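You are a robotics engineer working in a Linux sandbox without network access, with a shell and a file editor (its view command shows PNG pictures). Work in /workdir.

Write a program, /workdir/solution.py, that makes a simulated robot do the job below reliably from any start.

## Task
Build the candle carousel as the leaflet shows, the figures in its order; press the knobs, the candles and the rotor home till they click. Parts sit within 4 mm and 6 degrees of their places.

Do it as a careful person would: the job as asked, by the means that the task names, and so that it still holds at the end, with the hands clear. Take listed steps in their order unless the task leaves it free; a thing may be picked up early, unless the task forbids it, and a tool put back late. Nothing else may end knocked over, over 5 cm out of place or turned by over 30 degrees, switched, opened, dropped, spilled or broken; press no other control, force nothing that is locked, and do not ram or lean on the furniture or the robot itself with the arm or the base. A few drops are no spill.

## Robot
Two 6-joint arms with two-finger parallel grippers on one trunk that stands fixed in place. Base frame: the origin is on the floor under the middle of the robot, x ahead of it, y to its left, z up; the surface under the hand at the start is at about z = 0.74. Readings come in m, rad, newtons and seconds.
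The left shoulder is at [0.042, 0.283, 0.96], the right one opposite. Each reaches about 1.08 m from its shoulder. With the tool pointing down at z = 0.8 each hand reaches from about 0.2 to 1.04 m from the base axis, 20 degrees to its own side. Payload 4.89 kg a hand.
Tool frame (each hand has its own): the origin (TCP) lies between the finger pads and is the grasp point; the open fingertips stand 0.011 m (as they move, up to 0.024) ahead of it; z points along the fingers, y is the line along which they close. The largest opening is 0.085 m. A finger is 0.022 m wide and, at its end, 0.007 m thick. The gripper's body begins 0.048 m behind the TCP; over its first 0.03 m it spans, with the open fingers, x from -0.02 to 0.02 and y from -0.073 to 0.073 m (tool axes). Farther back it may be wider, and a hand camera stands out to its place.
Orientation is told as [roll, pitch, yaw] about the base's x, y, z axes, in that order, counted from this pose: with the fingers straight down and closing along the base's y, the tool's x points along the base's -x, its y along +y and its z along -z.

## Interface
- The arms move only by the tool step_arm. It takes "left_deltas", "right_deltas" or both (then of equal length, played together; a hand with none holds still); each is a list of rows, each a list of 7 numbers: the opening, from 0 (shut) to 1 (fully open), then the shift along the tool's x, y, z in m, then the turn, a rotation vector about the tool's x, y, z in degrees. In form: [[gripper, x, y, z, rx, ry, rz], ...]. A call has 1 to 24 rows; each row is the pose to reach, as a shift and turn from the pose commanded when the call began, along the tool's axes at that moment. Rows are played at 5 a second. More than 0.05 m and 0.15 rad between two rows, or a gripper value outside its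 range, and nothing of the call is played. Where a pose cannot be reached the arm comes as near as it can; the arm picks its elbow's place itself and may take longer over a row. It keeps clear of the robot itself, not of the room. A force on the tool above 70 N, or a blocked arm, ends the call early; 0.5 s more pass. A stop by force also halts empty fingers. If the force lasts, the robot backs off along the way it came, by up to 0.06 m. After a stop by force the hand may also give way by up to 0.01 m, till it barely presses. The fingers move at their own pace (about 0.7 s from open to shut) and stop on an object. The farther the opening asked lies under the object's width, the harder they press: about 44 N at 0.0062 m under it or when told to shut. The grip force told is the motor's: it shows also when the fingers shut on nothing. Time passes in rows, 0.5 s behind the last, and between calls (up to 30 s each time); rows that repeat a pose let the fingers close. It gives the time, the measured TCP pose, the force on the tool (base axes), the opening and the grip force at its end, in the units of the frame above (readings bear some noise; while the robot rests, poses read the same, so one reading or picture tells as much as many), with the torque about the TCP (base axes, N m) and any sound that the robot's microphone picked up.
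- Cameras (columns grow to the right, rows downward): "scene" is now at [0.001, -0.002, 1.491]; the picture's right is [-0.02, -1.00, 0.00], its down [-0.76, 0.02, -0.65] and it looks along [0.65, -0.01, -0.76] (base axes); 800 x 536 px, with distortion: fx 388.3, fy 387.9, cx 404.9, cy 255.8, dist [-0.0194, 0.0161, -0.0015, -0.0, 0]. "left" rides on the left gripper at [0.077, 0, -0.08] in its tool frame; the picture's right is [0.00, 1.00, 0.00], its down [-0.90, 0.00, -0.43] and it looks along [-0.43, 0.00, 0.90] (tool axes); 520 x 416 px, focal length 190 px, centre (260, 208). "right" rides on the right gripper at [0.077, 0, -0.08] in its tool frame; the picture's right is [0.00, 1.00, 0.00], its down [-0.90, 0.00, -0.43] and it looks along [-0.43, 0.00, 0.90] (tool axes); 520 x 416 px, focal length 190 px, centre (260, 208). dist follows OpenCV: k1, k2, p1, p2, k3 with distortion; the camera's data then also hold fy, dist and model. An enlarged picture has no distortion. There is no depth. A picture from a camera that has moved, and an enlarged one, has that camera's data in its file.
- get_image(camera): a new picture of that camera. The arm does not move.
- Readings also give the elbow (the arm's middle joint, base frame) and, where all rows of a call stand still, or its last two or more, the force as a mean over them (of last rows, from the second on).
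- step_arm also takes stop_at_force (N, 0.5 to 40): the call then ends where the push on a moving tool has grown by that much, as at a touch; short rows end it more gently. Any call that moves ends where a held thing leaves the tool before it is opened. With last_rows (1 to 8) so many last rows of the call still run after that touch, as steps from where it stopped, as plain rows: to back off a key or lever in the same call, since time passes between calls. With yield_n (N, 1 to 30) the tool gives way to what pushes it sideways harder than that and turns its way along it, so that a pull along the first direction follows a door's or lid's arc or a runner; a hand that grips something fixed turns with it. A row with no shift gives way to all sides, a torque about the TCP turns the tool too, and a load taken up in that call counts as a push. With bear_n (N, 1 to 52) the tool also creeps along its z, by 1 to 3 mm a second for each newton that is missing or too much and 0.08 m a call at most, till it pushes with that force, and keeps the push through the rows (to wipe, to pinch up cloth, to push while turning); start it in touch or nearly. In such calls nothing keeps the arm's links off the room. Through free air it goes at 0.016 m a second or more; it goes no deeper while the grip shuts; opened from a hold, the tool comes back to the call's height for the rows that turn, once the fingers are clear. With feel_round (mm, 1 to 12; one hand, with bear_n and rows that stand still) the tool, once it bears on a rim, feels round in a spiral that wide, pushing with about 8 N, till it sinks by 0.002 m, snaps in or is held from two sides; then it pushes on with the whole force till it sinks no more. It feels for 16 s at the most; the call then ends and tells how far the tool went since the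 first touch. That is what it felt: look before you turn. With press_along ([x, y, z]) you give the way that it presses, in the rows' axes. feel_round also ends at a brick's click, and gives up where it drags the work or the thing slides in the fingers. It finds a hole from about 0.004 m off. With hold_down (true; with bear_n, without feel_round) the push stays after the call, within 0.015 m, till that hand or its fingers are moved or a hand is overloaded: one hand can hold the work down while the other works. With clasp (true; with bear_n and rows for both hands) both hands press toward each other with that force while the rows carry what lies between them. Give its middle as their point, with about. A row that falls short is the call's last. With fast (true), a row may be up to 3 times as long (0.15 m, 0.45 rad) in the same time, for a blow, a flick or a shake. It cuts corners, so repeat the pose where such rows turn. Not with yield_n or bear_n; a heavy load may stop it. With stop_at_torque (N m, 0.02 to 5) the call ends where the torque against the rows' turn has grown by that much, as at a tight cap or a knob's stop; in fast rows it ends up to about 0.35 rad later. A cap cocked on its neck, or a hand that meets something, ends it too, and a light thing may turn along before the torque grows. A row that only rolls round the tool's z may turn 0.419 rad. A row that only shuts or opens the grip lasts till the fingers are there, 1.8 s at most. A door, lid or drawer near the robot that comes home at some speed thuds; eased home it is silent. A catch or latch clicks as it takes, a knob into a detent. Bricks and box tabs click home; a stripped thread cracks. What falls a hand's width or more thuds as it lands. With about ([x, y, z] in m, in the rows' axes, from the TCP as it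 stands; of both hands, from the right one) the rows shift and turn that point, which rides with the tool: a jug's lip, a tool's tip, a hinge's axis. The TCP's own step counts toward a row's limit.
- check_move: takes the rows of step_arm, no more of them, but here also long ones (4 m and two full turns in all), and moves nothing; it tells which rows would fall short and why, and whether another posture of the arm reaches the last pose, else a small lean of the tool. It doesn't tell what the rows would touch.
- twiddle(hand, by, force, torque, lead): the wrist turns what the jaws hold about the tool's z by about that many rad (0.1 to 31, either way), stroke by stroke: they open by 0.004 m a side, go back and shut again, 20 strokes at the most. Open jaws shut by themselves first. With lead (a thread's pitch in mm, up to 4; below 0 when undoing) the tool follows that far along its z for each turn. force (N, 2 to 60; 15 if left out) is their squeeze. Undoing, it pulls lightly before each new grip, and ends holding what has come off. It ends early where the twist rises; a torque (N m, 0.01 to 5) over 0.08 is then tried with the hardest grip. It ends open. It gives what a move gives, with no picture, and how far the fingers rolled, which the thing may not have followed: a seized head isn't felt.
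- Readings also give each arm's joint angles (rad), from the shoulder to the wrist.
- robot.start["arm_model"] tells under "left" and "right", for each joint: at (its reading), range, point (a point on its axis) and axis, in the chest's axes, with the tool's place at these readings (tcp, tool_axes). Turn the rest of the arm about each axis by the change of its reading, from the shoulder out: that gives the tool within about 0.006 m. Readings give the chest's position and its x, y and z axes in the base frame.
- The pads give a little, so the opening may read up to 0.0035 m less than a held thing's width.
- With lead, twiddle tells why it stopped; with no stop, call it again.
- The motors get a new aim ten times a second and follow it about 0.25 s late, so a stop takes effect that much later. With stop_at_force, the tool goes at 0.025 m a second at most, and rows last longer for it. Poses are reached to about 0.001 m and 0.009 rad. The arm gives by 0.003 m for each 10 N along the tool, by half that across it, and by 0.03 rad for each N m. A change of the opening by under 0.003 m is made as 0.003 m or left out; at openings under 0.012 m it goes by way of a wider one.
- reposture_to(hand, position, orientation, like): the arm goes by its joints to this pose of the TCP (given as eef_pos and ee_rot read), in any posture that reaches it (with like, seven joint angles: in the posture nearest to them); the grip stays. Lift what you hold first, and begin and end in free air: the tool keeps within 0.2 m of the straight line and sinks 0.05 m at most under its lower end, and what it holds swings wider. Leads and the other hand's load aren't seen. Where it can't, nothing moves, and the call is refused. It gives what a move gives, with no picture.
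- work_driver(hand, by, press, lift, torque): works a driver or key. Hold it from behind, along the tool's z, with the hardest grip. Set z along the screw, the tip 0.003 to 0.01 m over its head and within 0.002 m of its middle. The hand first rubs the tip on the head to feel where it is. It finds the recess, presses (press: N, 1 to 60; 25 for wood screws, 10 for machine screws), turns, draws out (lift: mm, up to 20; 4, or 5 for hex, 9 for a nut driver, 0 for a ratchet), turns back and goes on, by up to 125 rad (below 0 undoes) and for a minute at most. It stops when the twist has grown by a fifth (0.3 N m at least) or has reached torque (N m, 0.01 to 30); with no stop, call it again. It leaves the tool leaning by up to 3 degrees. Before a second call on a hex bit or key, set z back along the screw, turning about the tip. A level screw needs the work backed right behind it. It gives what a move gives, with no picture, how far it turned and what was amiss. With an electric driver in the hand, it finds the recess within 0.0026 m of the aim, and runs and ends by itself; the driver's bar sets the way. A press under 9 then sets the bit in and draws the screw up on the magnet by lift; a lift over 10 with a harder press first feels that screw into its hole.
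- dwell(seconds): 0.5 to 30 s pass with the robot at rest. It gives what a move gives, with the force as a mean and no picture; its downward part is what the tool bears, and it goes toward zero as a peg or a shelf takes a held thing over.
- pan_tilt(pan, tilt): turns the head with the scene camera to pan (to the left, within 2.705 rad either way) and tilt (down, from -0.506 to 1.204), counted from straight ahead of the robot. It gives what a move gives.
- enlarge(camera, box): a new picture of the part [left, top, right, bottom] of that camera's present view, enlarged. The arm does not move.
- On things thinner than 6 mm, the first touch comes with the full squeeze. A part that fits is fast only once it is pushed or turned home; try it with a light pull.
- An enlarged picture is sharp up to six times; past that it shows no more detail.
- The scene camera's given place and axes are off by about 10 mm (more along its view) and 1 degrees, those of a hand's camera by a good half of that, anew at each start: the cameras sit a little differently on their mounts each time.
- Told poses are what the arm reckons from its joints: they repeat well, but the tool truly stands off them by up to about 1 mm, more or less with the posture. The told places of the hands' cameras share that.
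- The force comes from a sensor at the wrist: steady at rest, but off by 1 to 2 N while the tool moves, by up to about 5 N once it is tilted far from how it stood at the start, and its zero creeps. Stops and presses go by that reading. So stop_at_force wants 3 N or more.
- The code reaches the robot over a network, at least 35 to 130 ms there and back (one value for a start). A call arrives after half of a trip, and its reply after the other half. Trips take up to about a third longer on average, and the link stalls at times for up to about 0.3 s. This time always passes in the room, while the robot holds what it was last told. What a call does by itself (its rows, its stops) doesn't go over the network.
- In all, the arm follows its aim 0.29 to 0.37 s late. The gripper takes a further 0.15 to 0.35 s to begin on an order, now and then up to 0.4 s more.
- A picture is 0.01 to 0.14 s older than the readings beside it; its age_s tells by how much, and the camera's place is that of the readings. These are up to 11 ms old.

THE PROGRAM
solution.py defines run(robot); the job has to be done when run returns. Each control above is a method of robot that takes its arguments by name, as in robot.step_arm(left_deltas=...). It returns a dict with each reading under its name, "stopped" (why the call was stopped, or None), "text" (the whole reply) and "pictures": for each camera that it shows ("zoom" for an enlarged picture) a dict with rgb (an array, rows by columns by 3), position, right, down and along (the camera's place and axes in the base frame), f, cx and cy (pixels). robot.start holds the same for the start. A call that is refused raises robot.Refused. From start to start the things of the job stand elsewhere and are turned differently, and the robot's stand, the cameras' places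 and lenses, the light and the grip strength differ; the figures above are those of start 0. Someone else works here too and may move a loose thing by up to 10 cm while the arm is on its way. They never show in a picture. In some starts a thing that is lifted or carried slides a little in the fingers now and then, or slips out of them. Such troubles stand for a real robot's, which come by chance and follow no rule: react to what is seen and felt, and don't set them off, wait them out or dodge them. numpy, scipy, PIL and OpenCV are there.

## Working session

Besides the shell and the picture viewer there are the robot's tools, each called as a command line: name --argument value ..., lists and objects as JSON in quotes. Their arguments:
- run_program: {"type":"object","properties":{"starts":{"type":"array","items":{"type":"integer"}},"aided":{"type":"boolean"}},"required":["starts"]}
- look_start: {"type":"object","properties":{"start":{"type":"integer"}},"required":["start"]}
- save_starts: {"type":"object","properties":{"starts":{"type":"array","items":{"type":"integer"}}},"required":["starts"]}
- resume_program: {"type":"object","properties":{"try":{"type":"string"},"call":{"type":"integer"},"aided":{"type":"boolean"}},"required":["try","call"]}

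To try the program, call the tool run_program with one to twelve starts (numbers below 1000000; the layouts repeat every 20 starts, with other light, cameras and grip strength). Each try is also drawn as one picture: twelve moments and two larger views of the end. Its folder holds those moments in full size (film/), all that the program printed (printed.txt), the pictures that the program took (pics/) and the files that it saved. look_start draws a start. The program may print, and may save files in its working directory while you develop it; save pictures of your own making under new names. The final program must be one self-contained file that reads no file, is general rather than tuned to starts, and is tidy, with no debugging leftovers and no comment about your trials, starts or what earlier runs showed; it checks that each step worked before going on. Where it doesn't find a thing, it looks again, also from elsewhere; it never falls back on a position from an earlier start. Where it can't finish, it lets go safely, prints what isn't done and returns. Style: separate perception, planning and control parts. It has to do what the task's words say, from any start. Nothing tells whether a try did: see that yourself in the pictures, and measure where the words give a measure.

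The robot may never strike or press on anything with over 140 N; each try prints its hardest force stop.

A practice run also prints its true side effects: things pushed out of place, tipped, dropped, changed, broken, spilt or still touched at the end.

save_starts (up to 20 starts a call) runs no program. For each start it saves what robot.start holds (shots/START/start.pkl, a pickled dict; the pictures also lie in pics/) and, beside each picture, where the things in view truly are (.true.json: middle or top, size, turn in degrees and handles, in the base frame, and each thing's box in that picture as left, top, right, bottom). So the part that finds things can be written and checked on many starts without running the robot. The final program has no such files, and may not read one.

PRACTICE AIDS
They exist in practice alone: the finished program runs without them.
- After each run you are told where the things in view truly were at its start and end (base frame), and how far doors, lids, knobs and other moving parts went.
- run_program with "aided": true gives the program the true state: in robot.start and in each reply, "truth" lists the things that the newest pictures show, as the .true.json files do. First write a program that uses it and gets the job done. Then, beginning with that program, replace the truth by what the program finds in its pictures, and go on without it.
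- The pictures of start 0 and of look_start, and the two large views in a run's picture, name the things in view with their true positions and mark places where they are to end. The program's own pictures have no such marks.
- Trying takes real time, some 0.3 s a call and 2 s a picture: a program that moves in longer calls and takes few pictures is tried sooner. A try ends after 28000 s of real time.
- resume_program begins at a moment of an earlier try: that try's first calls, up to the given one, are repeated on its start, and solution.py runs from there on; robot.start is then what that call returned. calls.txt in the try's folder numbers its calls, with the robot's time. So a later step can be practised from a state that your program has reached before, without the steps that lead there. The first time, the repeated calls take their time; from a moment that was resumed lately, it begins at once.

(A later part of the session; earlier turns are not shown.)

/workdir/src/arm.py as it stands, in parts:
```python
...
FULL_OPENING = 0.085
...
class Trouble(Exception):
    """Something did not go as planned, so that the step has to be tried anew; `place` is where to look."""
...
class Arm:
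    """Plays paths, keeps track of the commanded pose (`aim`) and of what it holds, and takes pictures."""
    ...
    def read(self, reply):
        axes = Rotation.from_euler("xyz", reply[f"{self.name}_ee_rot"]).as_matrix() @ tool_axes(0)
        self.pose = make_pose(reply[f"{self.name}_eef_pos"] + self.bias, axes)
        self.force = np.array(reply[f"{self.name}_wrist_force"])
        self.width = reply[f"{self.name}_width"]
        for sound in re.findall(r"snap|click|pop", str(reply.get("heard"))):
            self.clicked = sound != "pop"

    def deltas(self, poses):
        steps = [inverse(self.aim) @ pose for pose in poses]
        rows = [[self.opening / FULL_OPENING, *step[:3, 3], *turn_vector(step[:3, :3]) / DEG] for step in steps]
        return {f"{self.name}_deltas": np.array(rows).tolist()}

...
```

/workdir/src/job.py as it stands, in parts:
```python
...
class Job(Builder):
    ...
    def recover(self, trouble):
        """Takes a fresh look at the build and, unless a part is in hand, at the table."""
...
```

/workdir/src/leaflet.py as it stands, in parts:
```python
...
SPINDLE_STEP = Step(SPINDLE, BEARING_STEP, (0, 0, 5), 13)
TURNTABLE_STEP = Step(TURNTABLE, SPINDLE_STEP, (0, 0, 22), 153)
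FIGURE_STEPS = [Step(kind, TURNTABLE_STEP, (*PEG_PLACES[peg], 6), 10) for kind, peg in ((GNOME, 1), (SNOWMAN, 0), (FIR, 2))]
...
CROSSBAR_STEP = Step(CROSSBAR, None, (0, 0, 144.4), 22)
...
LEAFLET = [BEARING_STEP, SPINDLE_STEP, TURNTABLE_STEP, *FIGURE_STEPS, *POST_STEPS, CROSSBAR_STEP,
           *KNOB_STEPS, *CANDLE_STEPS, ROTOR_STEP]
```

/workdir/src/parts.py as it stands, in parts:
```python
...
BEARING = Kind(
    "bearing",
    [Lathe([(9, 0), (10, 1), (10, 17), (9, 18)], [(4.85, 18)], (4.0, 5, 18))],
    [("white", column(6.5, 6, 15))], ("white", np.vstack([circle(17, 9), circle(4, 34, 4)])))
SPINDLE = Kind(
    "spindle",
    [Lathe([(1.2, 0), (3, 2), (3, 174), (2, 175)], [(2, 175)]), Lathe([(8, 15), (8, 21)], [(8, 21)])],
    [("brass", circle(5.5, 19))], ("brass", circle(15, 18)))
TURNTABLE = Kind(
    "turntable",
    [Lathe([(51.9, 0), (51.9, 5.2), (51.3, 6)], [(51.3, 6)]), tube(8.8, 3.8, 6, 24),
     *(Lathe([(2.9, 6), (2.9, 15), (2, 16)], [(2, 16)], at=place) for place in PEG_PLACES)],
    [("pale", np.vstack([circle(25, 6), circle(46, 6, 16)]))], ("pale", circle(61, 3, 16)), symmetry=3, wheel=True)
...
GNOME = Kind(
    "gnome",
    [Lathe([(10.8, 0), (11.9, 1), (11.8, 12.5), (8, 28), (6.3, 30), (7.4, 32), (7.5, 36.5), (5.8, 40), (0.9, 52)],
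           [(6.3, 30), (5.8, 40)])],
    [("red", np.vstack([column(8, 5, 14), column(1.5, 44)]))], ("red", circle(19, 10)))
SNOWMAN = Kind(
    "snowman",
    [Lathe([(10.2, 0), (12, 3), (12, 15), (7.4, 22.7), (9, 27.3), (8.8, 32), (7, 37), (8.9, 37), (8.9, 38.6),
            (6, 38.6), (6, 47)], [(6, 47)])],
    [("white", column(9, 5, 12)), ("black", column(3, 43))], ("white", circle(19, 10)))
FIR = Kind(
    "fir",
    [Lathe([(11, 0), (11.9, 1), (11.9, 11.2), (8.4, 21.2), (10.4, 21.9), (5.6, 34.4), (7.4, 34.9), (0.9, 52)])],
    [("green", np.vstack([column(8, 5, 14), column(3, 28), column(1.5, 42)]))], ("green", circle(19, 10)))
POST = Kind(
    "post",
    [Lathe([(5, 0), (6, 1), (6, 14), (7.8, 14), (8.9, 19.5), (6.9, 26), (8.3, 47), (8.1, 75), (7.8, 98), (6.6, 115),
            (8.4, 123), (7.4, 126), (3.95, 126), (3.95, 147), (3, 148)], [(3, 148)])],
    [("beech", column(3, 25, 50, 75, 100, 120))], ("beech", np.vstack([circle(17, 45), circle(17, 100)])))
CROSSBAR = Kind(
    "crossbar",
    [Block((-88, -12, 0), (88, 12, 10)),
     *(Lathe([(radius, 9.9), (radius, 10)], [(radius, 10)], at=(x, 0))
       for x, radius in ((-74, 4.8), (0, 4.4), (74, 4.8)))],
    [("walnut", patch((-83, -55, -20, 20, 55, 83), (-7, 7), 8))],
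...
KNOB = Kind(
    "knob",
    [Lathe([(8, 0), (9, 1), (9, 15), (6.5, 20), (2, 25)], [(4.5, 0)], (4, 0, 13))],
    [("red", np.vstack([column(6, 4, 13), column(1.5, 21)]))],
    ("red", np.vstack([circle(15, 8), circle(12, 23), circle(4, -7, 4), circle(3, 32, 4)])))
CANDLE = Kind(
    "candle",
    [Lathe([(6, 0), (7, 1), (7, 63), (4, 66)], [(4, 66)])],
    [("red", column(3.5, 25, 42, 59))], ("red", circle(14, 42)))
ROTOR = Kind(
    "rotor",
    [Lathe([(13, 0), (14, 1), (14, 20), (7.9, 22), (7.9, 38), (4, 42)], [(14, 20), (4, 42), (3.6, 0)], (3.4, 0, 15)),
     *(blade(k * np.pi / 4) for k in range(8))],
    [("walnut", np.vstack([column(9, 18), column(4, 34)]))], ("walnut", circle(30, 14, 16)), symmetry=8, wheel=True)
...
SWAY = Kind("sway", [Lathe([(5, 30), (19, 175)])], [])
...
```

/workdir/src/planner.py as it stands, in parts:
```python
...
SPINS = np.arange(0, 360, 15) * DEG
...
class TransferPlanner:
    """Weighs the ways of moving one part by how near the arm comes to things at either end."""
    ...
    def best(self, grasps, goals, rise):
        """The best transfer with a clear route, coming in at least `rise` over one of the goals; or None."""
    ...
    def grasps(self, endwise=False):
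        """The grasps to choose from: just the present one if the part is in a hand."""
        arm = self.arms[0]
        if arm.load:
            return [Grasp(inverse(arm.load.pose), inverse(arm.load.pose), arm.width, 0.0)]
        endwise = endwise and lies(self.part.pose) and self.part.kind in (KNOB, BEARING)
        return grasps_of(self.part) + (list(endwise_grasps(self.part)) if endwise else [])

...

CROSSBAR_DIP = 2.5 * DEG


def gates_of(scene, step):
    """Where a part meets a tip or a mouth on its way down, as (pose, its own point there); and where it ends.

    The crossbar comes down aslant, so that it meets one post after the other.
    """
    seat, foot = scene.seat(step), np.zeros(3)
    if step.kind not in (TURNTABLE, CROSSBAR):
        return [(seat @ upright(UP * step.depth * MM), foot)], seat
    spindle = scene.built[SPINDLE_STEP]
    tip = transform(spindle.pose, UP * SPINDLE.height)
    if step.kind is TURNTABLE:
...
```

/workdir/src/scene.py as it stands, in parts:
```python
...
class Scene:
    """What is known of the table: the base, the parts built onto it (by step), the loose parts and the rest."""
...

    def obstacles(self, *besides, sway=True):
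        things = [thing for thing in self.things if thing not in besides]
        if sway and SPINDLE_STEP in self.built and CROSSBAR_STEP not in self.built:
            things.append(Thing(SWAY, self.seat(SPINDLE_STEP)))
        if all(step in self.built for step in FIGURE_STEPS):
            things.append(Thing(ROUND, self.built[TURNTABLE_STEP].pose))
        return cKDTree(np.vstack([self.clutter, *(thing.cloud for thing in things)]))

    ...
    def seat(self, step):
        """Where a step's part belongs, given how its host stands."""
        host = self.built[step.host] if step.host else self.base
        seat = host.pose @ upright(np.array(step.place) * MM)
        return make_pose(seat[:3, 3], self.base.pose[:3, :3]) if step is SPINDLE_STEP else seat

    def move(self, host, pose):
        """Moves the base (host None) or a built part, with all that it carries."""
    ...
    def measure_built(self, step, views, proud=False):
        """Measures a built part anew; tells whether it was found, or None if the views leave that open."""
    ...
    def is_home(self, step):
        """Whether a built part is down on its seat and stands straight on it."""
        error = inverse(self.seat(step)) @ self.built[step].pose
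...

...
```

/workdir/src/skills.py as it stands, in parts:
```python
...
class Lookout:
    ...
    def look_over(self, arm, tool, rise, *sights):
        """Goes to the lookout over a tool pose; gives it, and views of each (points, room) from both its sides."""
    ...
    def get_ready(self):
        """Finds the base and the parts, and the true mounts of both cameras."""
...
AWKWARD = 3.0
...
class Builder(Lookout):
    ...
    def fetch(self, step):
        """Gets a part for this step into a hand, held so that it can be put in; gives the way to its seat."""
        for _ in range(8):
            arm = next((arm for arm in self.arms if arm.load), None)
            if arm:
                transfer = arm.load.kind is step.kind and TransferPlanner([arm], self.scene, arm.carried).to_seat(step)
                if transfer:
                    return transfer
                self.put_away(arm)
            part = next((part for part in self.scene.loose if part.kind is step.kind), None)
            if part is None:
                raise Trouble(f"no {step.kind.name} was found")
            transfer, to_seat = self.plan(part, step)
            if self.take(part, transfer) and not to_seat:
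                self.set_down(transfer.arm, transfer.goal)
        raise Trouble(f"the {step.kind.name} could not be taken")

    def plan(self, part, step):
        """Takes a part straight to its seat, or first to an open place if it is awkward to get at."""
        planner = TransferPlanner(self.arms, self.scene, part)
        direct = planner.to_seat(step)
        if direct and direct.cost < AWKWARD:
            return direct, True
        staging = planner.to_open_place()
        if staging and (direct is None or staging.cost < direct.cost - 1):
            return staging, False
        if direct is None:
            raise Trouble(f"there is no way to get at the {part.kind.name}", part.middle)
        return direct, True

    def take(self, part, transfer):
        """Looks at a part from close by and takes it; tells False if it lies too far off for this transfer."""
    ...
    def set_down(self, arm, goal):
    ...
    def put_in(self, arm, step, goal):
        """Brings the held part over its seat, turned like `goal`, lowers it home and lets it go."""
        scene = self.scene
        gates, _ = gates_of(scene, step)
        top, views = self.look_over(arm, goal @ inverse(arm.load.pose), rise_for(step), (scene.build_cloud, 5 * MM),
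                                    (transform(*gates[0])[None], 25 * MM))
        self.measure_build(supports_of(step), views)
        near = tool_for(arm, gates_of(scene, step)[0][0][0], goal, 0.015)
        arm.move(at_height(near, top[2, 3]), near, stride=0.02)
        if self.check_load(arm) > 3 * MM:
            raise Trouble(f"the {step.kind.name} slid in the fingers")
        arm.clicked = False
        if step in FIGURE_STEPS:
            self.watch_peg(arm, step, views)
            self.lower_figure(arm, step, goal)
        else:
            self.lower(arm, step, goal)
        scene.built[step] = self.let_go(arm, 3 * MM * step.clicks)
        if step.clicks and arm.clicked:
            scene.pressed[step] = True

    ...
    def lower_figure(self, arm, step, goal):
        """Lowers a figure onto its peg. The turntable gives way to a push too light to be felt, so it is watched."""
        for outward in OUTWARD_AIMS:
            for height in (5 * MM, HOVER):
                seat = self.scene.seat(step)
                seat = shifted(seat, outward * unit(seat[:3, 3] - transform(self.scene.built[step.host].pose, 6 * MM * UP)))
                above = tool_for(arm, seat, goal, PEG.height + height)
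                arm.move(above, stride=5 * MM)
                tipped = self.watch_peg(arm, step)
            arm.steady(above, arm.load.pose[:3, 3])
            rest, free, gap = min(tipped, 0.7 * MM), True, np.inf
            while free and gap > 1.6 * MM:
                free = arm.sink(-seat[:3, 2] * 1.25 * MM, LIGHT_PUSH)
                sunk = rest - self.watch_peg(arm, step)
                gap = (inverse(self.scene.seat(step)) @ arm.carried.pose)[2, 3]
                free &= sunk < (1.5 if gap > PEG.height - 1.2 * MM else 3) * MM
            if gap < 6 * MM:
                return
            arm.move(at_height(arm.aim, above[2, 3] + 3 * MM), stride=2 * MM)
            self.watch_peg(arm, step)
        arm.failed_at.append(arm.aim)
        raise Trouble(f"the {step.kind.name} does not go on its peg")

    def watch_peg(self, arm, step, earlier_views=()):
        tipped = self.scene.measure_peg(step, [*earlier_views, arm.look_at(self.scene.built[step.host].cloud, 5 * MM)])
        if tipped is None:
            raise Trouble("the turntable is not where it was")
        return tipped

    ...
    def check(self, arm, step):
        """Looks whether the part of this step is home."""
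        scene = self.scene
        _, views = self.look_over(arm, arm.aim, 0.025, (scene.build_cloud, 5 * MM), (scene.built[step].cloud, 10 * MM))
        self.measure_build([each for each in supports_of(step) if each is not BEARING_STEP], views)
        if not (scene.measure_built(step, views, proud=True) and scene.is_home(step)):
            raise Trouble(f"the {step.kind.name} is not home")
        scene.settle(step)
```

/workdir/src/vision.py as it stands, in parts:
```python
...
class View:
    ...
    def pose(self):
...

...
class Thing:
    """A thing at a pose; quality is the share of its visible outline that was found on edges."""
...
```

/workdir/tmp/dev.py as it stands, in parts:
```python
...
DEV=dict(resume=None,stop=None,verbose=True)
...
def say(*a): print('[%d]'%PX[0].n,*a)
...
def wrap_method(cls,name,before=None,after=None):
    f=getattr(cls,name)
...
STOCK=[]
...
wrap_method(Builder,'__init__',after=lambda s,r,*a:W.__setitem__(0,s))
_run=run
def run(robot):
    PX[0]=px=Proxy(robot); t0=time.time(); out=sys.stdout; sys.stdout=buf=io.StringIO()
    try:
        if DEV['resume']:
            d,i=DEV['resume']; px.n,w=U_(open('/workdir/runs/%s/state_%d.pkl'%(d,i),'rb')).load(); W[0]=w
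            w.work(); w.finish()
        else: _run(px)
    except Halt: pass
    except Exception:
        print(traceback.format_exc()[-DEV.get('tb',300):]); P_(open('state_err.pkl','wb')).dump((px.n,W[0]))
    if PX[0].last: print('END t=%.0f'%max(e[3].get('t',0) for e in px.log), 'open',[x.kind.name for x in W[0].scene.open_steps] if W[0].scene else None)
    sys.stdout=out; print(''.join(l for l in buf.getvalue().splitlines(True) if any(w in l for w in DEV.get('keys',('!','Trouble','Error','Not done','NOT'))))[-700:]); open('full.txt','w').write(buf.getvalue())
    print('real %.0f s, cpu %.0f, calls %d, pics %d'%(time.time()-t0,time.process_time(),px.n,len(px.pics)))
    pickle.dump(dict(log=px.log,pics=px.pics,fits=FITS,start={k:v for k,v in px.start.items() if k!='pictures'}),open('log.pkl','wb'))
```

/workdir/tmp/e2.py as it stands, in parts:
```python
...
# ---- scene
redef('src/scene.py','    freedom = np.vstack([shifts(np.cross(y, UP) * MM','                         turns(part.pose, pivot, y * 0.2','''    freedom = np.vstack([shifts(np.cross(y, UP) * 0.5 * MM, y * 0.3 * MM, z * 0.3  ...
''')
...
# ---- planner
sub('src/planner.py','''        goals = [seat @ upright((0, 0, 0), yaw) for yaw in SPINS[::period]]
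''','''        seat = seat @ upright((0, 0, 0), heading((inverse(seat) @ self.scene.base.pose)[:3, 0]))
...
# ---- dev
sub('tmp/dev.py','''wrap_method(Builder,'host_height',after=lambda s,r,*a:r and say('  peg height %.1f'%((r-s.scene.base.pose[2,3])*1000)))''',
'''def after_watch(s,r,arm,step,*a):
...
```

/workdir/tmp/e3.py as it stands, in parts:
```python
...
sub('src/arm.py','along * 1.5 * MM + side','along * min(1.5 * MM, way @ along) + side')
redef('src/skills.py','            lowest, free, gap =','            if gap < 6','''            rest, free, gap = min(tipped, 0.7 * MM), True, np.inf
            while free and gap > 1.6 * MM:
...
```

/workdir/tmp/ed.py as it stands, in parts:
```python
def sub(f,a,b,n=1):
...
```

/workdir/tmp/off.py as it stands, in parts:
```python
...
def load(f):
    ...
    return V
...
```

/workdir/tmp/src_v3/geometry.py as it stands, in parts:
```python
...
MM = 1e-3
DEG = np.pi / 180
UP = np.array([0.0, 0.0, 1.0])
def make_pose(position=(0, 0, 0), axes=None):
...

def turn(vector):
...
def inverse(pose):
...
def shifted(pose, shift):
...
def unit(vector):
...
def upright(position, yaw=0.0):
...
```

```bash
cd /workdir; cp -r src tmp/src_v4; cat tmp/ed.py; cat src/shapes.py src/kinematics.py; cat tmp/lg.py; grep -v "fit#" runs/023_start22/full.txt | grep -B4 "not home" | cut -c1-150; grep -B5 "is not home" runs/023_start22/full.txt | cut -c1-150
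```

```text
def sub(f,a,b,n=1):
    f='/workdir/'+f; t=open(f).read(); assert t.count(a)>=1,(f,a); open(f,'w').write(t.replace(a,b,n))
def redef(f,start,end,new):
    """replace from the line starting with `start` up to (not including) `end` (None: EOF)"""
    f='/workdir/'+f; t=open(f).read(); i=t.index(start); j=t.index(end,i+1) if end else len(t); open(f,'w').write(t[:i]+new+t[j:])
from geometry import *
# ======================================================================================
# Shapes: solids that can tell their outline as a camera sees it.
# ======================================================================================


class Lathe:
    """A turned solid about a vertical axis, given in mm.

    profile: (radius, height) from foot to top; rims: circles that show as edges;
    bore: (radius, from height, to height) of a hole along the axis.
    """

    def __init__(self, profile, rims=(), bore=None, at=(0, 0)):
        self.profile = np.array(profile, float) * MM
        self.rims = np.array(rims, float).reshape(-1, 2) * MM
        self.bore = None if bore is None else np.array(bore, float) * MM
        self.at = np.array([*at, 0.0]) * MM
        self.radius = self.profile[:, 0].max()
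        self.low, self.high = self.profile[[0, -1], 1]
        self.centre = self.at + UP * (self.low + self.high) / 2
        self.reach = np.hypot(self.radius, (self.high - self.low) / 2)
        self.shell = np.vstack([self.ring(radius, height, 6 * MM)[0] for radius, height in self.profile])

    def contains(self, points, margin=0.0):
        local = points - self.at
        radial, height = np.hypot(local[..., 0], local[..., 1]), local[..., 2]
        wall = np.interp(height, self.profile[:, 1], self.profile[:, 0])
        inside = (radial < wall - margin) & (height > self.low + margin) & (height < self.high - margin)
        if self.bore is not None:
            radius, low, high = self.bore
            inside &= ~((radial < radius + margin) & (height > low - margin) & (height < high + margin))
        return inside

    def cuts(self, points, eye, margin):
        rays = unit(eye - points)
        first = np.maximum(np.sum((self.centre - points) * rays, axis=1) - self.reach, 0.3 * MM)
        depths = first[:, None] + np.linspace(0, 1, 60) ** 1.6 * 2 * self.reach
        return self.contains(points[:, None] + depths[..., None] * rays[:, None], margin).any(axis=1)

    def ring(self, radius, height, spacing):
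        count = int(np.clip(2 * np.pi * radius / spacing, 12, 72))
        angle = np.arange(count) * 2 * np.pi / count
        outward = np.c_[np.cos(angle), np.sin(angle), np.zeros(count)]
        return self.at + radius * outward + height * UP, outward

    def edges(self, eye, spacing):
        """Points and tangents of the rims and of the silhouette from `eye`."""
        points, tangents = [], []
        for radius, height in self.rims:
            ring, outward = self.ring(radius, height, spacing)
            points.append(ring)
            tangents.append(np.cross(UP, outward))
        closed = np.vstack([[0, self.low], self.profile, [0, self.high]])
        runs = np.diff(closed, axis=0)
        normals = unit(np.c_[runs[:, 1], -runs[:, 0]])
        for k, (radius, height) in enumerate(self.profile):
            if len(self.rims) and np.abs(self.rims - [radius, height]).max(axis=1).min() < 1e-5:
                continue
            ring, outward = self.ring(radius, height, spacing)
            below, above = (np.sum((n[0] * outward + n[1] * UP) * (eye - ring), axis=1) > 0
                            for n in normals[k:k + 2])
            points.append(ring[below != above])
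            tangents.append(np.cross(UP, outward)[below != above])
        local = eye - self.at
        for start, run, normal in zip(closed, runs, normals):
            length = np.linalg.norm(run)
            if normal[0] < 0.2 or length < 0.5 * spacing:
                continue
            cosine = (start[0] - normal[1] / normal[0] * (local[2] - start[1])) / max(np.hypot(*local[:2]), 1e-9)
            if abs(cosine) >= 1:
                continue
            count = int(np.clip(length / spacing, 1, 30))
            line = start + np.outer((np.arange(count) + 0.5) / count, run)
            for side in (-1, 1):
                angle = heading(local) + side * np.arccos(cosine)
                outward = np.array([np.cos(angle), np.sin(angle), 0])
                points.append(self.at + np.outer(line[:, 0], outward) + np.outer(line[:, 1], UP))
                tangents.append(np.tile((run[0] * outward + run[1] * UP) / length, (count, 1)))
        return np.vstack(points), np.vstack(tangents)

    def surface(self, spacing):
        outline = np.vstack([self.profile, [0, self.high]])
        travel = np.r_[0, np.cumsum(np.linalg.norm(np.diff(outline, axis=0), axis=1))]
        stops = np.linspace(0, travel[-1], int(travel[-1] / spacing) + 2)
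        radii, heights = (np.interp(stops, travel, column) for column in outline.T)
        return np.vstack([self.ring(r, h, spacing)[0] for r, h in zip(radii, heights)])


class Block:
    """A box between two corners (mm) in a frame of its own."""

    def __init__(self, low, high, frame=None):
        self.corners = np.sort(np.array([low, high], float), axis=0) * MM
        self.frame = np.eye(4) if frame is None else frame
        self.into = inverse(self.frame)
        self.middle = self.corners.mean(axis=0)
        self.half = self.corners[1] - self.middle
        self.centre = transform(self.frame, self.middle)
        self.reach = np.linalg.norm(self.half)
        self.vertices = transform(self.frame, list(itertools.product(*self.corners.T)))

    @property
    def shell(self):
        return self.edges(None, 0.02)[0] if self.reach > 0.05 else self.vertices

    def cuts(self, points, eye, margin):
        start = transform(self.into, points) - self.middle
        run = transform(self.into, eye) - self.middle - start + 1e-12
        near, far = np.sort([(side * (self.half - margin) - start) / run for side in (-1, 1)], axis=0)
        return np.maximum(near.max(axis=1), 0) < np.minimum(far.min(axis=1), 1)

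    def distance(self, points):
        excess = np.abs(transform(self.into, points) - self.middle) - self.half
        return np.linalg.norm(np.maximum(excess, 0), axis=-1) + np.minimum(excess.max(axis=-1), 0)

    def edges(self, eye, spacing):
        pairs = [[a, b] for a, b in itertools.combinations(range(8), 2) if a ^ b in (1, 2, 4)]
        return straight_edges(self.vertices[pairs], spacing)

    def surface(self, spacing):
        ticks = [np.linspace(low, high, int((high - low) / spacing) + 2) for low, high in self.corners.T]
        grid = np.stack(np.meshgrid(*ticks), axis=-1).reshape(-1, 3)
        return transform(self.frame, grid[np.isclose(np.abs(grid - self.middle), self.half).any(axis=1)])


class Vane:
    """A flat and convex plate, given by the corners of its middle plane and its thickness in metres."""

    def __init__(self, corners, thickness):
        self.centre = corners.mean(axis=0)
        self.reach = np.linalg.norm(corners - self.centre, axis=1).max() + thickness
        following = np.roll(corners, -1, axis=0)
        normal = unit(np.cross(corners[1] - corners[0], corners[2] - corners[1]))
        faces = [side * thickness / 2 * normal for side in (-1, 1)]
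        self.shell = np.vstack([corners + face for face in faces])
        self.sides = [ends for face in faces for ends in zip(corners + face, following + face)]
        self.outward = np.vstack([unit(np.cross(following - corners, normal)), normal, -normal])
        self.bounds = (self.shell @ self.outward.T).max(axis=0)

    def cuts(self, points, eye, margin):
        run = (eye - points) @ self.outward.T + 1e-12
        shares = (self.bounds - margin - points @ self.outward.T) / run
        return np.where(run < 0, shares, 0).max(axis=1).clip(0) < np.where(run > 0, shares, 1).min(axis=1).clip(max=1)

    def edges(self, eye, spacing):
        return straight_edges(self.sides, spacing)

    def surface(self, spacing):
        rim = self.edges(None, 1.5 * spacing)[0]
        return np.vstack([rim, (rim[::2] + self.centre) / 2])


def straight_edges(ends, spacing):
    """Points and tangents along straight edges, each given by its two ends."""
    points, tangents = [], []
    for start, end in ends:
        count = int(np.clip(np.linalg.norm(end - start) / spacing, 1, 30))
        points.append(start + np.outer((np.arange(count) + 0.5) / count, end - start))
        tangents.append(np.tile(unit(end - start), (count, 1)))
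    return np.vstack(points), np.vstack(tangents)


def hidden_by(solids, points, eye, margin=0.15 * MM):
    """Which points are cut off from the eye by the solids (all in one frame)."""
    hidden = np.zeros(len(points), bool)
    rays = unit(eye - points)
    for solid in solids:
        along = np.sum((solid.centre - points) * rays, axis=1)
        miss = np.linalg.norm(points + along[:, None] * rays - solid.centre, axis=1)
        near = np.flatnonzero((miss < solid.reach) & (along > -solid.reach) & ~hidden)
        if len(near):
            hidden[near] = solid.cuts(points[near], eye, margin)
    return hidden
from scene import *
# ======================================================================================
# Planning, part 1: the arm's postures.
# ======================================================================================

# Beyond these joint angles, or with its wrist nearer to the trunk, an arm may meet the robot itself.
SELF_CLEAR_LIMITS = (0.87, np.inf, 2.65, 4.1, np.inf, np.inf)
TRUNK_ROOM = 0.2


class Kinematics:
    """Elbow-up postures of one arm, measured from the model that the robot tells."""

    def __init__(self, model, chest):
        points, axes = np.array(model["point"]) + chest, np.array(model["axis"])
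        self.root, self.side = points[0], np.sign(points[0, 1])
        self.upper_arm, self.forearm = (np.linalg.norm(np.cross(points[b] - points[a], axes[1]))
                                        for a, b in ((1, 3), (3, 4)))
        self.offset = (points[6] - points[0]) @ axes[1]
        self.wrist = abs((points[6] - points[5]) @ axes[5])
        self.tool = abs((model["tcp"] + chest - points[5]) @ axes[6])
        self.limits = np.delete(np.array(model["range"]), 2, axis=0) + (0.12, -0.12)
        self.limits[:, 1] = np.minimum(self.limits[:, 1], SELF_CLEAR_LIMITS)

    def posture(self, pose):
        """Joint angles and points along the middle of the links for a tool pose, or None if out of reach."""
        along = pose[:3, 2]
        centre = pose[:3, 3] - self.tool * along
        span = np.linalg.norm((centre - self.root)[:2])
        if span < 2 * abs(self.offset) or np.hypot(*centre[:2]) < TRUNK_ROOM:
            return None
        azimuth = heading(centre - self.root) - np.arcsin(self.offset / span)
        ahead, across = about_z(azimuth).T[:2]
        if abs(along @ across) > 0.82:
            return None
        swivel = unit(np.cross(along, across))
        wrist = centre - self.wrist * swivel - self.offset * across
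        out, rise = (wrist - self.root) @ ahead, (wrist - self.root)[2]
        cosine = (out ** 2 + rise ** 2 - self.upper_arm ** 2 - self.forearm ** 2) / (2 * self.upper_arm * self.forearm)
        if abs(cosine) > 0.97:
            return None
        bend = np.arccos(cosine)
        lift = np.arctan2(out, rise) - np.arctan2(self.forearm * np.sin(bend), self.upper_arm + self.forearm * cosine)
        joints = np.array([-self.side * azimuth, lift, bend, lift + bend + np.arctan2(swivel[2], swivel @ ahead),
                           np.arccos(-self.side * along @ across),
                           -self.side * np.arctan2(swivel @ pose[:3, 1], -swivel @ pose[:3, 0])])
        if np.any(joints < self.limits[:, 0]) or np.any(joints > self.limits[:, 1]):
            return None
        elbow = self.root + self.upper_arm * (np.sin(lift) * ahead + np.cos(lift) * UP)
        inward = np.sign(self.offset) * across
        knee = centre - self.wrist * swivel
        links = [(elbow, wrist), (wrist - 0.03 * inward, knee), (knee - 0.035 * swivel, centre),
                 (centre - 0.035 * along, centre + 0.06 * along)]
        return joints, np.vstack([np.linspace(start, end, count) for (start, end), count in zip(links, (14, 7, 6, 4))])
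import sys,os; os.environ['OMP_NUM_THREADS']='1'; os.environ['OPENBLAS_NUM_THREADS']='1'
sys.path.insert(0,'/workdir/src')
from planner import *
import pickle,time,glob,json
np.set_printoptions(precision=2,suppress=True,linewidth=190)
KINDS={k.name:k for k in list(globals().values()) if isinstance(k,Kind)}
def rundir(s): return sorted(glob.glob('/workdir/runs/%s*'%s))[-1] if not os.path.isdir('/workdir/runs/'+s) else '/workdir/runs/'+s
def getlog(s): d=rundir(s); L=pickle.load(open(d+'/log.pkl','rb')); L['dir']=d; return L
def picfile(d,n):
    f=glob.glob(d+'/pics/%03d_*.png'%n); return f[0] if f else None
def picture(L,n): return cv2.imdecode(L['pics'][n],1) if 'pics' in L else cv2.imread(sorted(glob.glob(L['dir']+'/pics/*_zoom.png'))[[e[0] for e in L['log'] if e[1]=='enlarge'].index(n)])
def mkview(L,r,cam=None):
    if cam is None:
        cam=Camera.__new__(Camera); cam.mount=r['mount']; cam.correction=r['corr'].copy(); cam.table_tone=r['tone']
    v=View(dict(r['pic'],rgb=picture(L,r['n'])[...,::-1].copy()),cam,r['opening'],r['load'] and Thing(KINDS[r['load'][0]],r['load'][1])); v.n=r['n']; return v
def getfit(L,i):
    F=L['fits'][i]; return F,[mkview(L,r) for r in F['views']],Thing(KINDS[F['kind']],F['pose'],F['q']),[Thing(KINDS[k],p) for k,p in F['others']]
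def overlay(v,things,scale=1,others=(),text=''):
    im=cv2.resize(v.rgb[...,::-1],None,fx=scale,fy=scale,interpolation=cv2.INTER_CUBIC).copy()
    for t in things:
        P,T=v.outline(t.kind,t.pose,others)
        if not len(P): continue
        W=transform(t.pose,P); uv=v.project(W); _,g,c=v.match(W,T@t.pose[:3,:3].T,2)
        for p,ok in zip(uv,(c>.5)&(abs(g)<1.3)): cv2.circle(im,tuple(np.round(((p+.5)*scale-.5)*8).astype(int)),8,(0,255,0) if ok else (255,0,255),-1,cv2.LINE_AA,3)
    cv2.putText(im,text,(4,16),0,.5,(255,255,0),2)
    return im
def sheet(ims,cols,f='/workdir/tmp/a.png'):
    h=max(i.shape[0] for i in ims); w=max(i.shape[1] for i in ims); M=np.zeros((-(-len(ims)//cols)*h,min(cols,len(ims))*w,3),np.uint8)
    for k,i in enumerate(ims): M[k//cols*h:k//cols*h+i.shape[0],k%cols*w:k%cols*w+i.shape[1]]=i
    cv2.imwrite(f,M)
def vec(T): return np.r_[T[:3,3]*1000,turn_vector(T[:3,:3])/DEG]
def dvec(a,b): return np.r_[(b[:3,3]-a[:3,3])*1000,turn_vector(b[:3,:3]@a[:3,:3].T)/DEG]
if __name__=='__main__' and len(sys.argv)>2 and sys.argv[0].endswith('lg.py'):
    L=getlog(sys.argv[1]); ims=[]
    for a in sys.argv[2:]:
        i,*w=a.split(':'); F,V,t,o=getfit(L,int(i))
        for k,v in enumerate(V):
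            if not w or str(k) in w[0]: ims.append(overlay(v,[t],1,o,'#%s %s %s q%.2f n%d'%(i,F['who'],F['kind'],F['q'],v.n)))
    sheet(ims,3 if len(ims)!=4 else 2)
[343]   sink True F [-1.3 -1.7 -0.8] part [ -6.5 -34.9  54.6]
[344]   peg tipped -0.0 fig out/on/up [-0.2  3.6 -7.1] lean 4.5 z 45.4
[345]   sink True F [-1.4 -2.3 -1.1] part [ -5.5 -34.8  53.3]
[346]   peg tipped 0.8 fig out/on/up [ 0.2  4.4 -9.2] lean 4.6 z 45.3
Trouble: the fir is not home.
--
[611]   play 2  True F [ 0.4 -2.1  8.5] w17.7 err [-0.4 -0.3  2.5] part [-72.6   3.6 154.7]
[612]   play 2  True F [ 0.4 -2.3 11.8] w17.7 err [-0.3 -0.6  3.8] part [-72.9   3.5 154.5]
[613]   ! heard: snap
[613]   play 2  True F [ 0.2 -2.  15.9] w17.7 err [-0.2 -0.4  3.9] part [-72.6   3.5 153.1]
Trouble: the knob is not home.
--
[823]   play 2  True F [-2.   1.6  8.3] w15.6 err [0.1 0.4 4.1] part [ -1.2  -2.6 187.1]
[824]   ! heard: snap
[824]   play 2  True F [-2.   1.5 10. ] w15.6 err [0.2 0.2 4.4] part [ -1.2  -2.7 185.9]
[833]   NOT HOME rotor [  1.7  -3.1  -0.    0.3   0.9 -90.2]
Trouble: the rotor is not home.
[346]   peg tipped 0.8 fig out/on/up [ 0.2  4.4 -9.2] lean 4.6 z 45.3
[355]   fit#160 sharpen base q0.91 [-0.2 -0.  -0.   0.   0.  -0. ]
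[355]   fit#161 measure_seated spindle q0.92 [-0.1 -0.1 -0.   0.1  0.   0. ]
[355]   fit#162 measure_seated turntable q0.73 [ 1.   0.   0.1 -0.3 -0.1 -0.1]
[355]   fit#163 measure_seated fir q0.23 [-0.9 -4.  -6.8 -2.2  0.2 -0.1]
Trouble: the fir is not home.
--
[611]   play 2  True F [ 0.4 -2.1  8.5] w17.7 err [-0.4 -0.3  2.5] part [-72.6   3.6 154.7]
[612]   play 2  True F [ 0.4 -2.3 11.8] w17.7 err [-0.3 -0.6  3.8] part [-72.9   3.5 154.5]
[613]   ! heard: snap
[613]   play 2  True F [ 0.2 -2.  15.9] w17.7 err [-0.2 -0.4  3.9] part [-72.6   3.5 153.1]
[622]   fit#223 sharpen base q1.00 [ 1.6  0.2 -0.  -0.  -0.  -0.8]
Trouble: the knob is not home.
--
[824]   play 2  True F [-2.   1.5 10. ] w15.6 err [0.2 0.2 4.4] part [ -1.2  -2.7 185.9]
[833]   fit#284 sharpen base q0.94 [-0.   0.5 -0.  -0.   0.  -0. ]
[833]   fit#285 measure_seated spindle q0.94 [ 0.  -0.3  0.   1.  -0.8 -0. ]
[833]   fit#286 measure_seated rotor q0.92 [-0.9  0.   0.4 -0.1  1.1  0.1]
[833]   NOT HOME rotor [  1.7  -3.1  -0.    0.3   0.9 -90.2]
Trouble: the rotor is not home.
```

```bash
cd /workdir; cat > tmp/e1.py <<'E'
exec(open('tmp/ed.py').read())
sub('src/scene.py','''        if sway and SPINDLE_STEP in self.built and CROSSBAR_STEP not in self.built:
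            things.append(Thing(SWAY, self.seat(SPINDLE_STEP)))
''','''        if SPINDLE_STEP in self.built and CROSSBAR_STEP not in self.built:
            things = [thing for thing in things if sway or thing is not self.built[SPINDLE_STEP]]
            things.append(Thing(SWAY if sway else SPINDLE, self.seat(SPINDLE_STEP)))
''')
sub('src/scene.py','''    def obstacles(self, *besides, sway=True):
''','''    def obstacles(self, *besides, sway=True):
        """Points on everything; a free spindle counts with all the room that it may sway in, or else as upright."""
''')
sub('src/planner.py','''CROSSBAR_DIP = 2.5 * DEG
''','''CROSSBAR_DIP = 2.5 * DEG
RESTING_LEAN = 4.5 * DEG


def tipping(scene, figures):
    """The swing about the spindle's foot that takes the turntable to where the weight of these figures will tip it."""
    turntable, foot = scene.built[TURNTABLE_STEP].pose, make_pose(scene.built[SPINDLE_STEP].pose[:3, 3])
    heavy_side = turntable[:3, :2] @ sum(np.array(step.place[:2]) for step in figures)
    if np.linalg.norm(heavy_side) < 1:
        return np.eye(4)
    axis = unit(UP + np.tan(RESTING_LEAN) * unit(heavy_side * (1, 1, 0)))
    return foot @ make_pose(axes=turn(np.cross(turntable[:3, 2], axis))) @ inverse(foot)
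''')
sub('src/skills.py','''            if gap < 6 * MM:
                return
''','''            if gap < 6 * MM:
                return self.ease_down(arm, step, min(gap, 1.6 * MM))
''')
sub('src/skills.py','''    def watch_peg(''','''    def ease_down(self, arm, step, gap):
        """Lets the turntable take a figure's weight gently: if it swung over by itself, it might topple."""
        scene, turntable = self.scene, self.scene.built[TURNTABLE_STEP]
        swing = tipping(scene, [each for each in FIGURE_STEPS if each is step or each in scene.built])
        arm.move(swing @ shifted(arm.aim, -turntable.pose[:3, 2] * (gap - 0.5 * MM)), stride=1 * MM)
        scene.move(SPINDLE_STEP, swing @ scene.built[SPINDLE_STEP].pose)
        self.watch_peg(arm, step)

    def watch_peg(''')
sub('src/skills.py','''        if step.clicks and arm.clicked:
''','''        if step in FIGURE_STEPS:
            scene.built[step].pose = scene.seat(step)
        if step.clicks and arm.clicked:
''')
sub('src/skills.py','''        if not (scene.measure_built(step, views, proud=True) and scene.is_home(step)):
            raise Trouble(f"the {step.kind.name} is not home")
''','''        found = scene.measure_built(step, views, proud=True)
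        if not (found and scene.is_home(step) or found is not False and scene.pressed.get(step)):
            raise Trouble(f"the {step.kind.name} is not home")
''')
sub('src/skills.py','''        for _ in range(8):
            arm = next''','''        staged = False
        for _ in range(6):
            arm = next''')
sub('src/skills.py','''            transfer, to_seat = self.plan(part, step)
            if self.take(part, transfer) and not to_seat:
                self.set_down(transfer.arm, transfer.goal)
''','''            transfer, to_seat = self.plan(part, step, np.inf if staged else AWKWARD)
            if self.take(part, transfer) and not to_seat:
                self.set_down(transfer.arm, transfer.goal)
                staged = True
''')
sub('src/skills.py','''    def plan(self, part, step):''','''    def plan(self, part, step, awkward):''')
sub('src/skills.py','''direct.cost < AWKWARD''','''direct.cost < awkward''')
sub('tmp/dev.py','''_run=run
''','''SLIP={}; RNG=[None]; NSLIP=Counter()
def after_grip(s,r,arm,part,grasp):
    k=part.kind.name; SLIP.pop(arm,None)
    if RNG[0].random()<DEV.get('slip',0) and k in DEV.get('slip_kinds',[k]) and NSLIP[k]<DEV.get('slip_max',1)*sum(x.kind is part.kind for x in LEAFLET):
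        SLIP[arm]=int(RNG[0].integers(*DEV.get('slip_rows',(3,15)))); NSLIP[k]+=1
wrap_method(Builder,'grip',after=after_grip)
_play=Arm.play
def play(s,poses,**o):
    if s.load and s in SLIP:
        k=SLIP[s]
        if k>=len(poses): SLIP[s]-=len(poses)
        else:
            del SLIP[s]; d=s.deltas(poses[:k+3])
            for row in d[s.name+'_deltas'][k:]: row[0]=min(1,(s.width+.008)/FULL_OPENING)
            s.read(s.robot.step_arm(**d)); s.aim=s.pose; part,s.load=s.carried,None
            say('  FORCED SLIP',part.kind.name,(part.middle*1000).round())
            raise Trouble(f"the {part.kind.name} slipped out of the fingers",part.middle)
    return _play(s,poses,**o)
Arm.play=play
_run=run
''')
sub('tmp/dev.py','''    try:
        if DEV['resume']:''','''    RNG[0]=np.random.default_rng(int(robot.start['pictures']['scene']['rgb'].sum())+DEV.get('seed',0))
    try:
        if DEV.get('exp'): DEV['exp'](px)
        elif DEV['resume']:''')
E
python tmp/e1.py; cat > tmp/drop.py <<'E'
def exp(px):
    job=Job(px); job.get_ready(); scene=job.scene; used=[]
    Scene.wanted=property(lambda s:[k for k in WANT if s.__dict__.get('first') is None]); scene.first=1
    for kind in DEV['order']:
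        try:
            part=next((p for p in scene.loose if p.kind is kind),None)
            if part is None: continue
            pl=TransferPlanner(job.arms,scene,part); h={SPINDLE:25,TURNTABLE:180,KNOB:155,CROSSBAR:170,ROTOR:185,GNOME:55,FIR:55,SNOWMAN:55}.get(kind,30)
            t=pl.best(pl.grasps(),[scene.base.pose@upright((0,0,h*MM),y) for y in SPINS[::2]],0.05)
            if t is None: say('no plan',kind.name); continue
            if not job.take(part,t) and not job.take(part,t): continue
            job.look_over(t.arm,t.goal@inverse(t.arm.load.pose),0.05)
        except Trouble as tr:
            say('Trouble',tr)
            try: job.recover(tr); say('STOCK',len(STOCK),kind.name,tr.place.round(3).tolist())
            except Trouble as t2: say('Trouble2',t2)
WANT=[]
DEV.update(exp=exp,slip=1,slip_max=9,keys=('Error','END','Trouble2'),order=[CANDLE,POST,SPINDLE,GNOME,BEARING,CANDLE,POST,SNOWMAN,FIR,KNOB,CROSSBAR,ROTOR,TURNTABLE,CANDLE])
E
./mk "$(cat tmp/drop.py)"; python - <<'E'
import json
d=json.load(open('/workdir/shots/0/pics/000_scene.true.json')) if __import__('os').path.exists('/workdir/shots/0/pics/000_scene.true.json') else None
print(str(d)[:1500])
E
```

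```text
2468 lines
{'time_s': 0.0, 'things': [{'name': 'carousel base', 'centre': [0.595, 0.048, 0.756], 'size': [0.2, 0.2, 0.032], 'yaw': -180.0, 'tilt': 0, 'foot_top_z': [0.74, 0.772], 'box': [329, 252, 414, 322]}, {'name': 'spindle bearing', 'centre': [0.435, -0.036, 0.749], 'size': [0.02, 0.02, 0.018], 'yaw': -100.0, 'tilt': 0, 'foot_top_z': [0.74, 0.758], 'box': [406, 338, 415, 350]}, {'name': 'carousel spindle', 'centre': [0.751, -0.215, 0.832], 'size': [0.016, 0.016, 0.175], 'yaw': 96.0, 'tilt': 0, 'foot_top_z': [0.745, 0.92], 'box': [470, 184, 484, 235]}, {'name': 'carousel turntable', 'centre': [0.536, 0.242, 0.752], 'size': [0.104, 0.099, 0.025], 'yaw': 62.0, 'tilt': 0, 'foot_top_z': [0.74, 0.765], 'box': [262, 290, 310, 329]}, {'name': 'wooden fir', 'centre': [0.525, -0.183, 0.766], 'size': [0.024, 0.024, 0.052], 'yaw': -50.0, 'tilt': 0, 'foot_top_z': [0.74, 0.792], 'box': [468, 296, 479, 313]}, {'name': 'wooden snowman', 'centre': [0.454, -0.135, 0.763], 'size': [0.024, 0.024, 0.047], 'yaw': 124.0, 'tilt': 0, 'foot_top_z': [0.74, 0.787], 'box': [451, 323, 463, 341]}, {'name': 'wooden gnome', 'centre': [0.405, -0.149, 0.766], 'size': [0.024, 0.024, 0.052], 'yaw': 91.0, 'tilt': 0, 'foot_top_z': [0.74, 0.792], 'box': [460, 345, 472, 363]}, {'name': 'carousel post', 'centre': [0.744, -0.147, 0.819], 'size': [0.017, 0.017, 0.148], 'yaw': 96.0, 'tilt': 0, 'foot_top_z': [0.745, 0.893], 'box': [445, 195, 455, 238]}, {'name': 'carousel post', 'centre': [0.758, -0.284, 0.819], 'size': [0.017,
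```

run_program --starts '[3,6,15,18]' --aided true

```text
start 3: the program ran to its end; ended at 1471 s after 918 calls; force stops 0; side effects: none; picture: runs/024_start3/film.png
truly, at the start (base frame, m): carousel base middle [0.663, 0.089, 0.756], turned -82.0 degrees; spindle bearing middle [0.712, -0.075, 0.749], turned -16.0 degrees; carousel spindle middle [0.805, -0.198, 0.832], turned 86.0 degrees; carousel turntable middle [0.53, 0.305, 0.752], turned 31.0 degrees; wooden fir middle [0.59, -0.071, 0.766], turned -151.0 degrees; wooden snowman middle [0.471, -0.254, 0.763], turned 102.0 degrees; wooden gnome middle [0.514, -0.155, 0.766], turned 13.0 degrees; carousel post middle [0.81, -0.129, 0.819], turned 86.0 degrees; carousel post middle [0.801, -0.267, 0.819], turned 86.0 degrees; carousel crossbar middle [0.818, 0.077, 0.745], turned 82.0 degrees; post knob middle [0.485, 0.117, 0.749], turned 124.0 degrees; post knob middle [0.516, -0.02, 0.749], turned -144.0 degrees; carousel rotor middle [0.713, 0.322, 0.761], turned 0.0 degrees; carousel candle middle [0.758, -0.126, 0.778], turned 86.0 degrees; carousel candle middle [0.755, -0.172, 0.778], turned 86.0 degrees; carousel candle middle [0.752, -0.217, 0.778], turned 86.0 degrees
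truly, at the end (base frame, m): carousel base middle [0.663, 0.089, 0.756], turned -82.0 degrees; spindle bearing middle [0.713, -0.089, 0.75], turned 17.0 degrees; carousel spindle middle [0.736, 0.0, 0.758], turned 171.0 degrees; carousel turntable middle [0.531, 0.304, 0.752], turned 31.0 degrees; wooden fir middle [0.588, -0.071, 0.766], turned -149.0 degrees; wooden snowman middle [0.471, -0.255, 0.763], turned 98.0 degrees; wooden gnome middle [0.514, -0.156, 0.766], turned 21.0 degrees; carousel post middle [0.706, -0.009, 0.763], turned 162.0 degrees; carousel post middle [0.776, -0.182, 0.768], turned 28.0 degrees; carousel crossbar middle [0.815, 0.077, 0.745], turned 84.0 degrees; post knob middle [0.485, 0.117, 0.749], turned 124.0 degrees; post knob middle [0.519, -0.023, 0.749], turned -26.0 degrees; carousel rotor middle [0.712, 0.322, 0.761], turned 0.0 degrees; carousel candle middle [0.76, -0.124, 0.778], turned 87.0 degrees; carousel candle middle [0.751, -0.168, 0.778], turned 83.0 degrees; carousel candle middle [0.75, -0.199, 0.792], turned 105.0 degrees
END t=1471 open ['bearing', 'spindle', 'turntable', 'gnome', 'snowman', 'fir', 'post', 'post', 'crossbar', 'knob', 'knob', 'candle', 'candle', 'candle', 'candle', 'rotor']

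real 1371 s, cpu 128, calls 918, pics 461

start 6: the program ran to its end; ended at 1074 s after 659 calls; force stops 0; side effects: none; picture: runs/024_start6/film.png
truly, at the start (base frame, m): carousel base middle [0.495, -0.097, 0.756], turned 1.0 degrees; spindle bearing middle [0.674, -0.152, 0.749], turned -130.0 degrees; carousel spindle middle [0.774, -0.296, 0.832], turned 96.0 degrees; carousel turntable middle [0.52, 0.137, 0.752], turned -52.0 degrees; wooden fir middle [0.635, -0.205, 0.766], turned 148.0 degrees; wooden snowman middle [0.853, -0.379, 0.763], turned 61.0 degrees; wooden gnome middle [0.931, -0.341, 0.766], turned -23.0 degrees; carousel post middle [0.766, -0.227, 0.819], turned 96.0 degrees; carousel post middle [0.781, -0.365, 0.819], turned 96.0 degrees; carousel crossbar middle [0.715, -0.054, 0.745], turned 5.0 degrees; post knob middle [0.626, -0.304, 0.749], turned 21.0 degrees; post knob middle [0.717, -0.165, 0.749], turned 109.0 degrees; carousel rotor middle [0.759, 0.093, 0.761], turned 90.0 degrees; carousel candle middle [0.715, -0.233, 0.778], turned 96.0 degrees; carousel candle middle [0.72, -0.279, 0.778], turned 96.0 degrees; carousel candle middle [0.725, -0.324, 0.778], turned 96.0 degrees
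truly, at the end (base frame, m): carousel base middle [0.418, -0.044, 0.756], turned -14.0 degrees; spindle bearing middle [0.674, -0.152, 0.749], turned -130.0 degrees; carousel spindle middle [0.604, -0.157, 0.746], turned -112.0 degrees; carousel turntable middle [0.52, 0.137, 0.752], turned -52.0 degrees; wooden fir middle [0.549, -0.168, 0.749], turned 85.0 degrees; wooden snowman middle [0.743, -0.283, 0.783], turned 71.0 degrees; wooden gnome middle [0.973, -0.307, 0.749], turned -77.0 degrees; carousel post middle [0.688, -0.099, 0.748], turned 72.0 degrees; carousel post middle [0.843, -0.301, 0.748], turned 163.0 degrees; carousel crossbar middle [0.715, -0.053, 0.745], turned 5.0 degrees; post knob middle [0.626, -0.304, 0.749], turned 21.0 degrees; post knob middle [0.725, -0.177, 0.749], turned 76.0 degrees; carousel rotor middle [0.696, 0.062, 0.761], turned 87.0 degrees; carousel candle middle [0.714, -0.232, 0.778], turned 97.0 degrees; carousel candle middle [0.72, -0.277, 0.778], turned 97.0 degrees; carousel candle middle [0.623, -0.267, 0.747], turned 84.0 degrees
END t=1074 open ['bearing', 'spindle', 'turntable', 'gnome', 'snowman', 'fir', 'post', 'post', 'crossbar', 'knob', 'knob', 'candle', 'candle', 'candle', 'candle', 'rotor']

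real 1021 s, cpu 112, calls 659, pics 328

start 15: the program ran to its end; ended at 1408 s after 839 calls; force stops 0; side effects: py block tipped; picture: runs/024_start15/film.png
truly, at the start (base frame, m): carousel base middle [0.615, 0.072, 0.756], turned -83.0 degrees; spindle bearing middle [0.412, -0.149, 0.749], turned 57.0 degrees; carousel spindle middle [0.72, -0.194, 0.832], turned 74.0 degrees; carousel turntable middle [0.422, 0.19, 0.752], turned 169.0 degrees; wooden fir middle [0.471, -0.024, 0.766], turned -31.0 degrees; wooden snowman middle [0.516, -0.145, 0.763], turned -135.0 degrees; wooden gnome middle [0.848, -0.218, 0.766], turned -38.0 degrees; carousel post middle [0.739, -0.127, 0.819], turned 74.0 degrees; carousel post middle [0.701, -0.26, 0.819], turned 74.0 degrees; carousel crossbar middle [0.761, 0.043, 0.745], turned -90.0 degrees; post knob middle [0.531, -0.071, 0.749], turned -152.0 degrees; post knob middle [0.426, -0.104, 0.749], turned -142.0 degrees; carousel rotor middle [0.68, 0.319, 0.761], turned 65.0 degrees; carousel candle middle [0.689, -0.113, 0.778], turned 74.0 degrees; carousel candle middle [0.676, -0.157, 0.778], turned 74.0 degrees; carousel candle middle [0.663, -0.201, 0.778], turned 74.0 degrees
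truly, at the end (base frame, m): carousel base middle [0.615, 0.072, 0.756], turned -83.0 degrees; spindle bearing middle [0.499, -0.069, 0.749], turned 40.0 degrees; carousel spindle middle [0.839, -0.198, 0.752], turned 83.0 degrees; carousel turntable middle [0.421, 0.19, 0.752], turned 176.0 degrees; wooden fir middle [0.471, -0.024, 0.766], turned -31.0 degrees; wooden snowman middle [0.631, 0.044, 0.781], turned -130.0 degrees; wooden gnome middle [0.864, -0.164, 0.758], turned -21.0 degrees; carousel post middle [0.83, -0.134, 0.756], turned 80.0 degrees; carousel post middle [0.665, -0.09, 0.748], turned -21.0 degrees; carousel crossbar middle [0.742, 0.05, 0.745], turned -92.0 degrees; post knob middle [0.541, -0.08, 0.749], turned -71.0 degrees; post knob middle [0.426, -0.104, 0.749], turned -142.0 degrees; carousel rotor middle [0.672, 0.282, 0.761], turned 64.0 degrees; carousel candle middle [0.794, -0.124, 0.806], turned 87.0 degrees; carousel candle middle [0.792, -0.168, 0.806], turned 91.0 degrees; carousel candle middle [0.792, -0.211, 0.805], turned 101.0 degrees
END t=1408 open ['bearing', 'spindle', 'turntable', 'gnome', 'snowman', 'fir', 'post', 'post', 'crossbar', 'knob', 'knob', 'candle', 'candle', 'candle', 'candle', 'rotor']

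real 1354 s, cpu 187, calls 839, pics 424

start 18: the program ran to its end; ended at 1439 s after 865 calls; force stops 0; side effects: none; picture: runs/024_start18/film.png
truly, at the start (base frame, m): carousel base middle [0.604, 0.074, 0.756], turned -90.0 degrees; spindle bearing middle [0.581, -0.173, 0.749], turned -145.0 degrees; carousel spindle middle [0.763, -0.161, 0.832], turned 79.0 degrees; carousel turntable middle [0.502, 0.283, 0.752], turned -96.0 degrees; wooden fir middle [0.392, -0.002, 0.766], turned 161.0 degrees; wooden snowman middle [0.487, -0.179, 0.763], turned -154.0 degrees; wooden gnome middle [0.517, -0.058, 0.766], turned 78.0 degrees; carousel post middle [0.776, -0.094, 0.819], turned 79.0 degrees; carousel post middle [0.75, -0.229, 0.819], turned 79.0 degrees; carousel crossbar middle [0.767, 0.098, 0.745], turned -90.0 degrees; post knob middle [0.434, -0.245, 0.749], turned -174.0 degrees; post knob middle [0.462, 0.034, 0.749], turned -148.0 degrees; carousel rotor middle [0.689, 0.297, 0.761], turned 76.0 degrees; carousel candle middle [0.725, -0.084, 0.778], turned 79.0 degrees; carousel candle middle [0.716, -0.129, 0.778], turned 79.0 degrees; carousel candle middle [0.707, -0.174, 0.778], turned 79.0 degrees
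truly, at the end (base frame, m): carousel base middle [0.604, 0.074, 0.756], turned -90.0 degrees; spindle bearing middle [0.624, -0.207, 0.75], turned -51.0 degrees; carousel spindle middle [0.766, -0.163, 0.832], turned 79.0 degrees; carousel turntable middle [0.502, 0.283, 0.752], turned -102.0 degrees; wooden fir middle [0.392, -0.002, 0.766], turned 161.0 degrees; wooden snowman middle [0.488, -0.179, 0.763], turned -157.0 degrees; wooden gnome middle [0.57, 0.055, 0.768], turned -157.0 degrees; carousel post middle [0.776, -0.093, 0.819], turned 88.0 degrees; carousel post middle [0.751, -0.228, 0.819], turned 79.0 degrees; carousel crossbar middle [0.601, 0.076, 0.777], turned -90.0 degrees; post knob middle [0.483, -0.235, 0.749], turned 178.0 degrees; post knob middle [0.462, 0.034, 0.749], turned -148.0 degrees; carousel rotor middle [0.689, 0.297, 0.761], turned 76.0 degrees; carousel candle middle [0.725, -0.083, 0.778], turned 79.0 degrees; carousel candle middle [0.716, -0.128, 0.778], turned 65.0 degrees; carousel candle middle [0.655, -0.126, 0.747], turned 79.0 degrees
END t=1438 open ['bearing', 'spindle', 'turntable', 'gnome', 'snowman', 'fir', 'post', 'post', 'crossbar', 'knob', 'knob', 'candle', 'candle', 'candle', 'candle', 'rotor']

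real 1327 s, cpu 126, calls 865, pics 433
```

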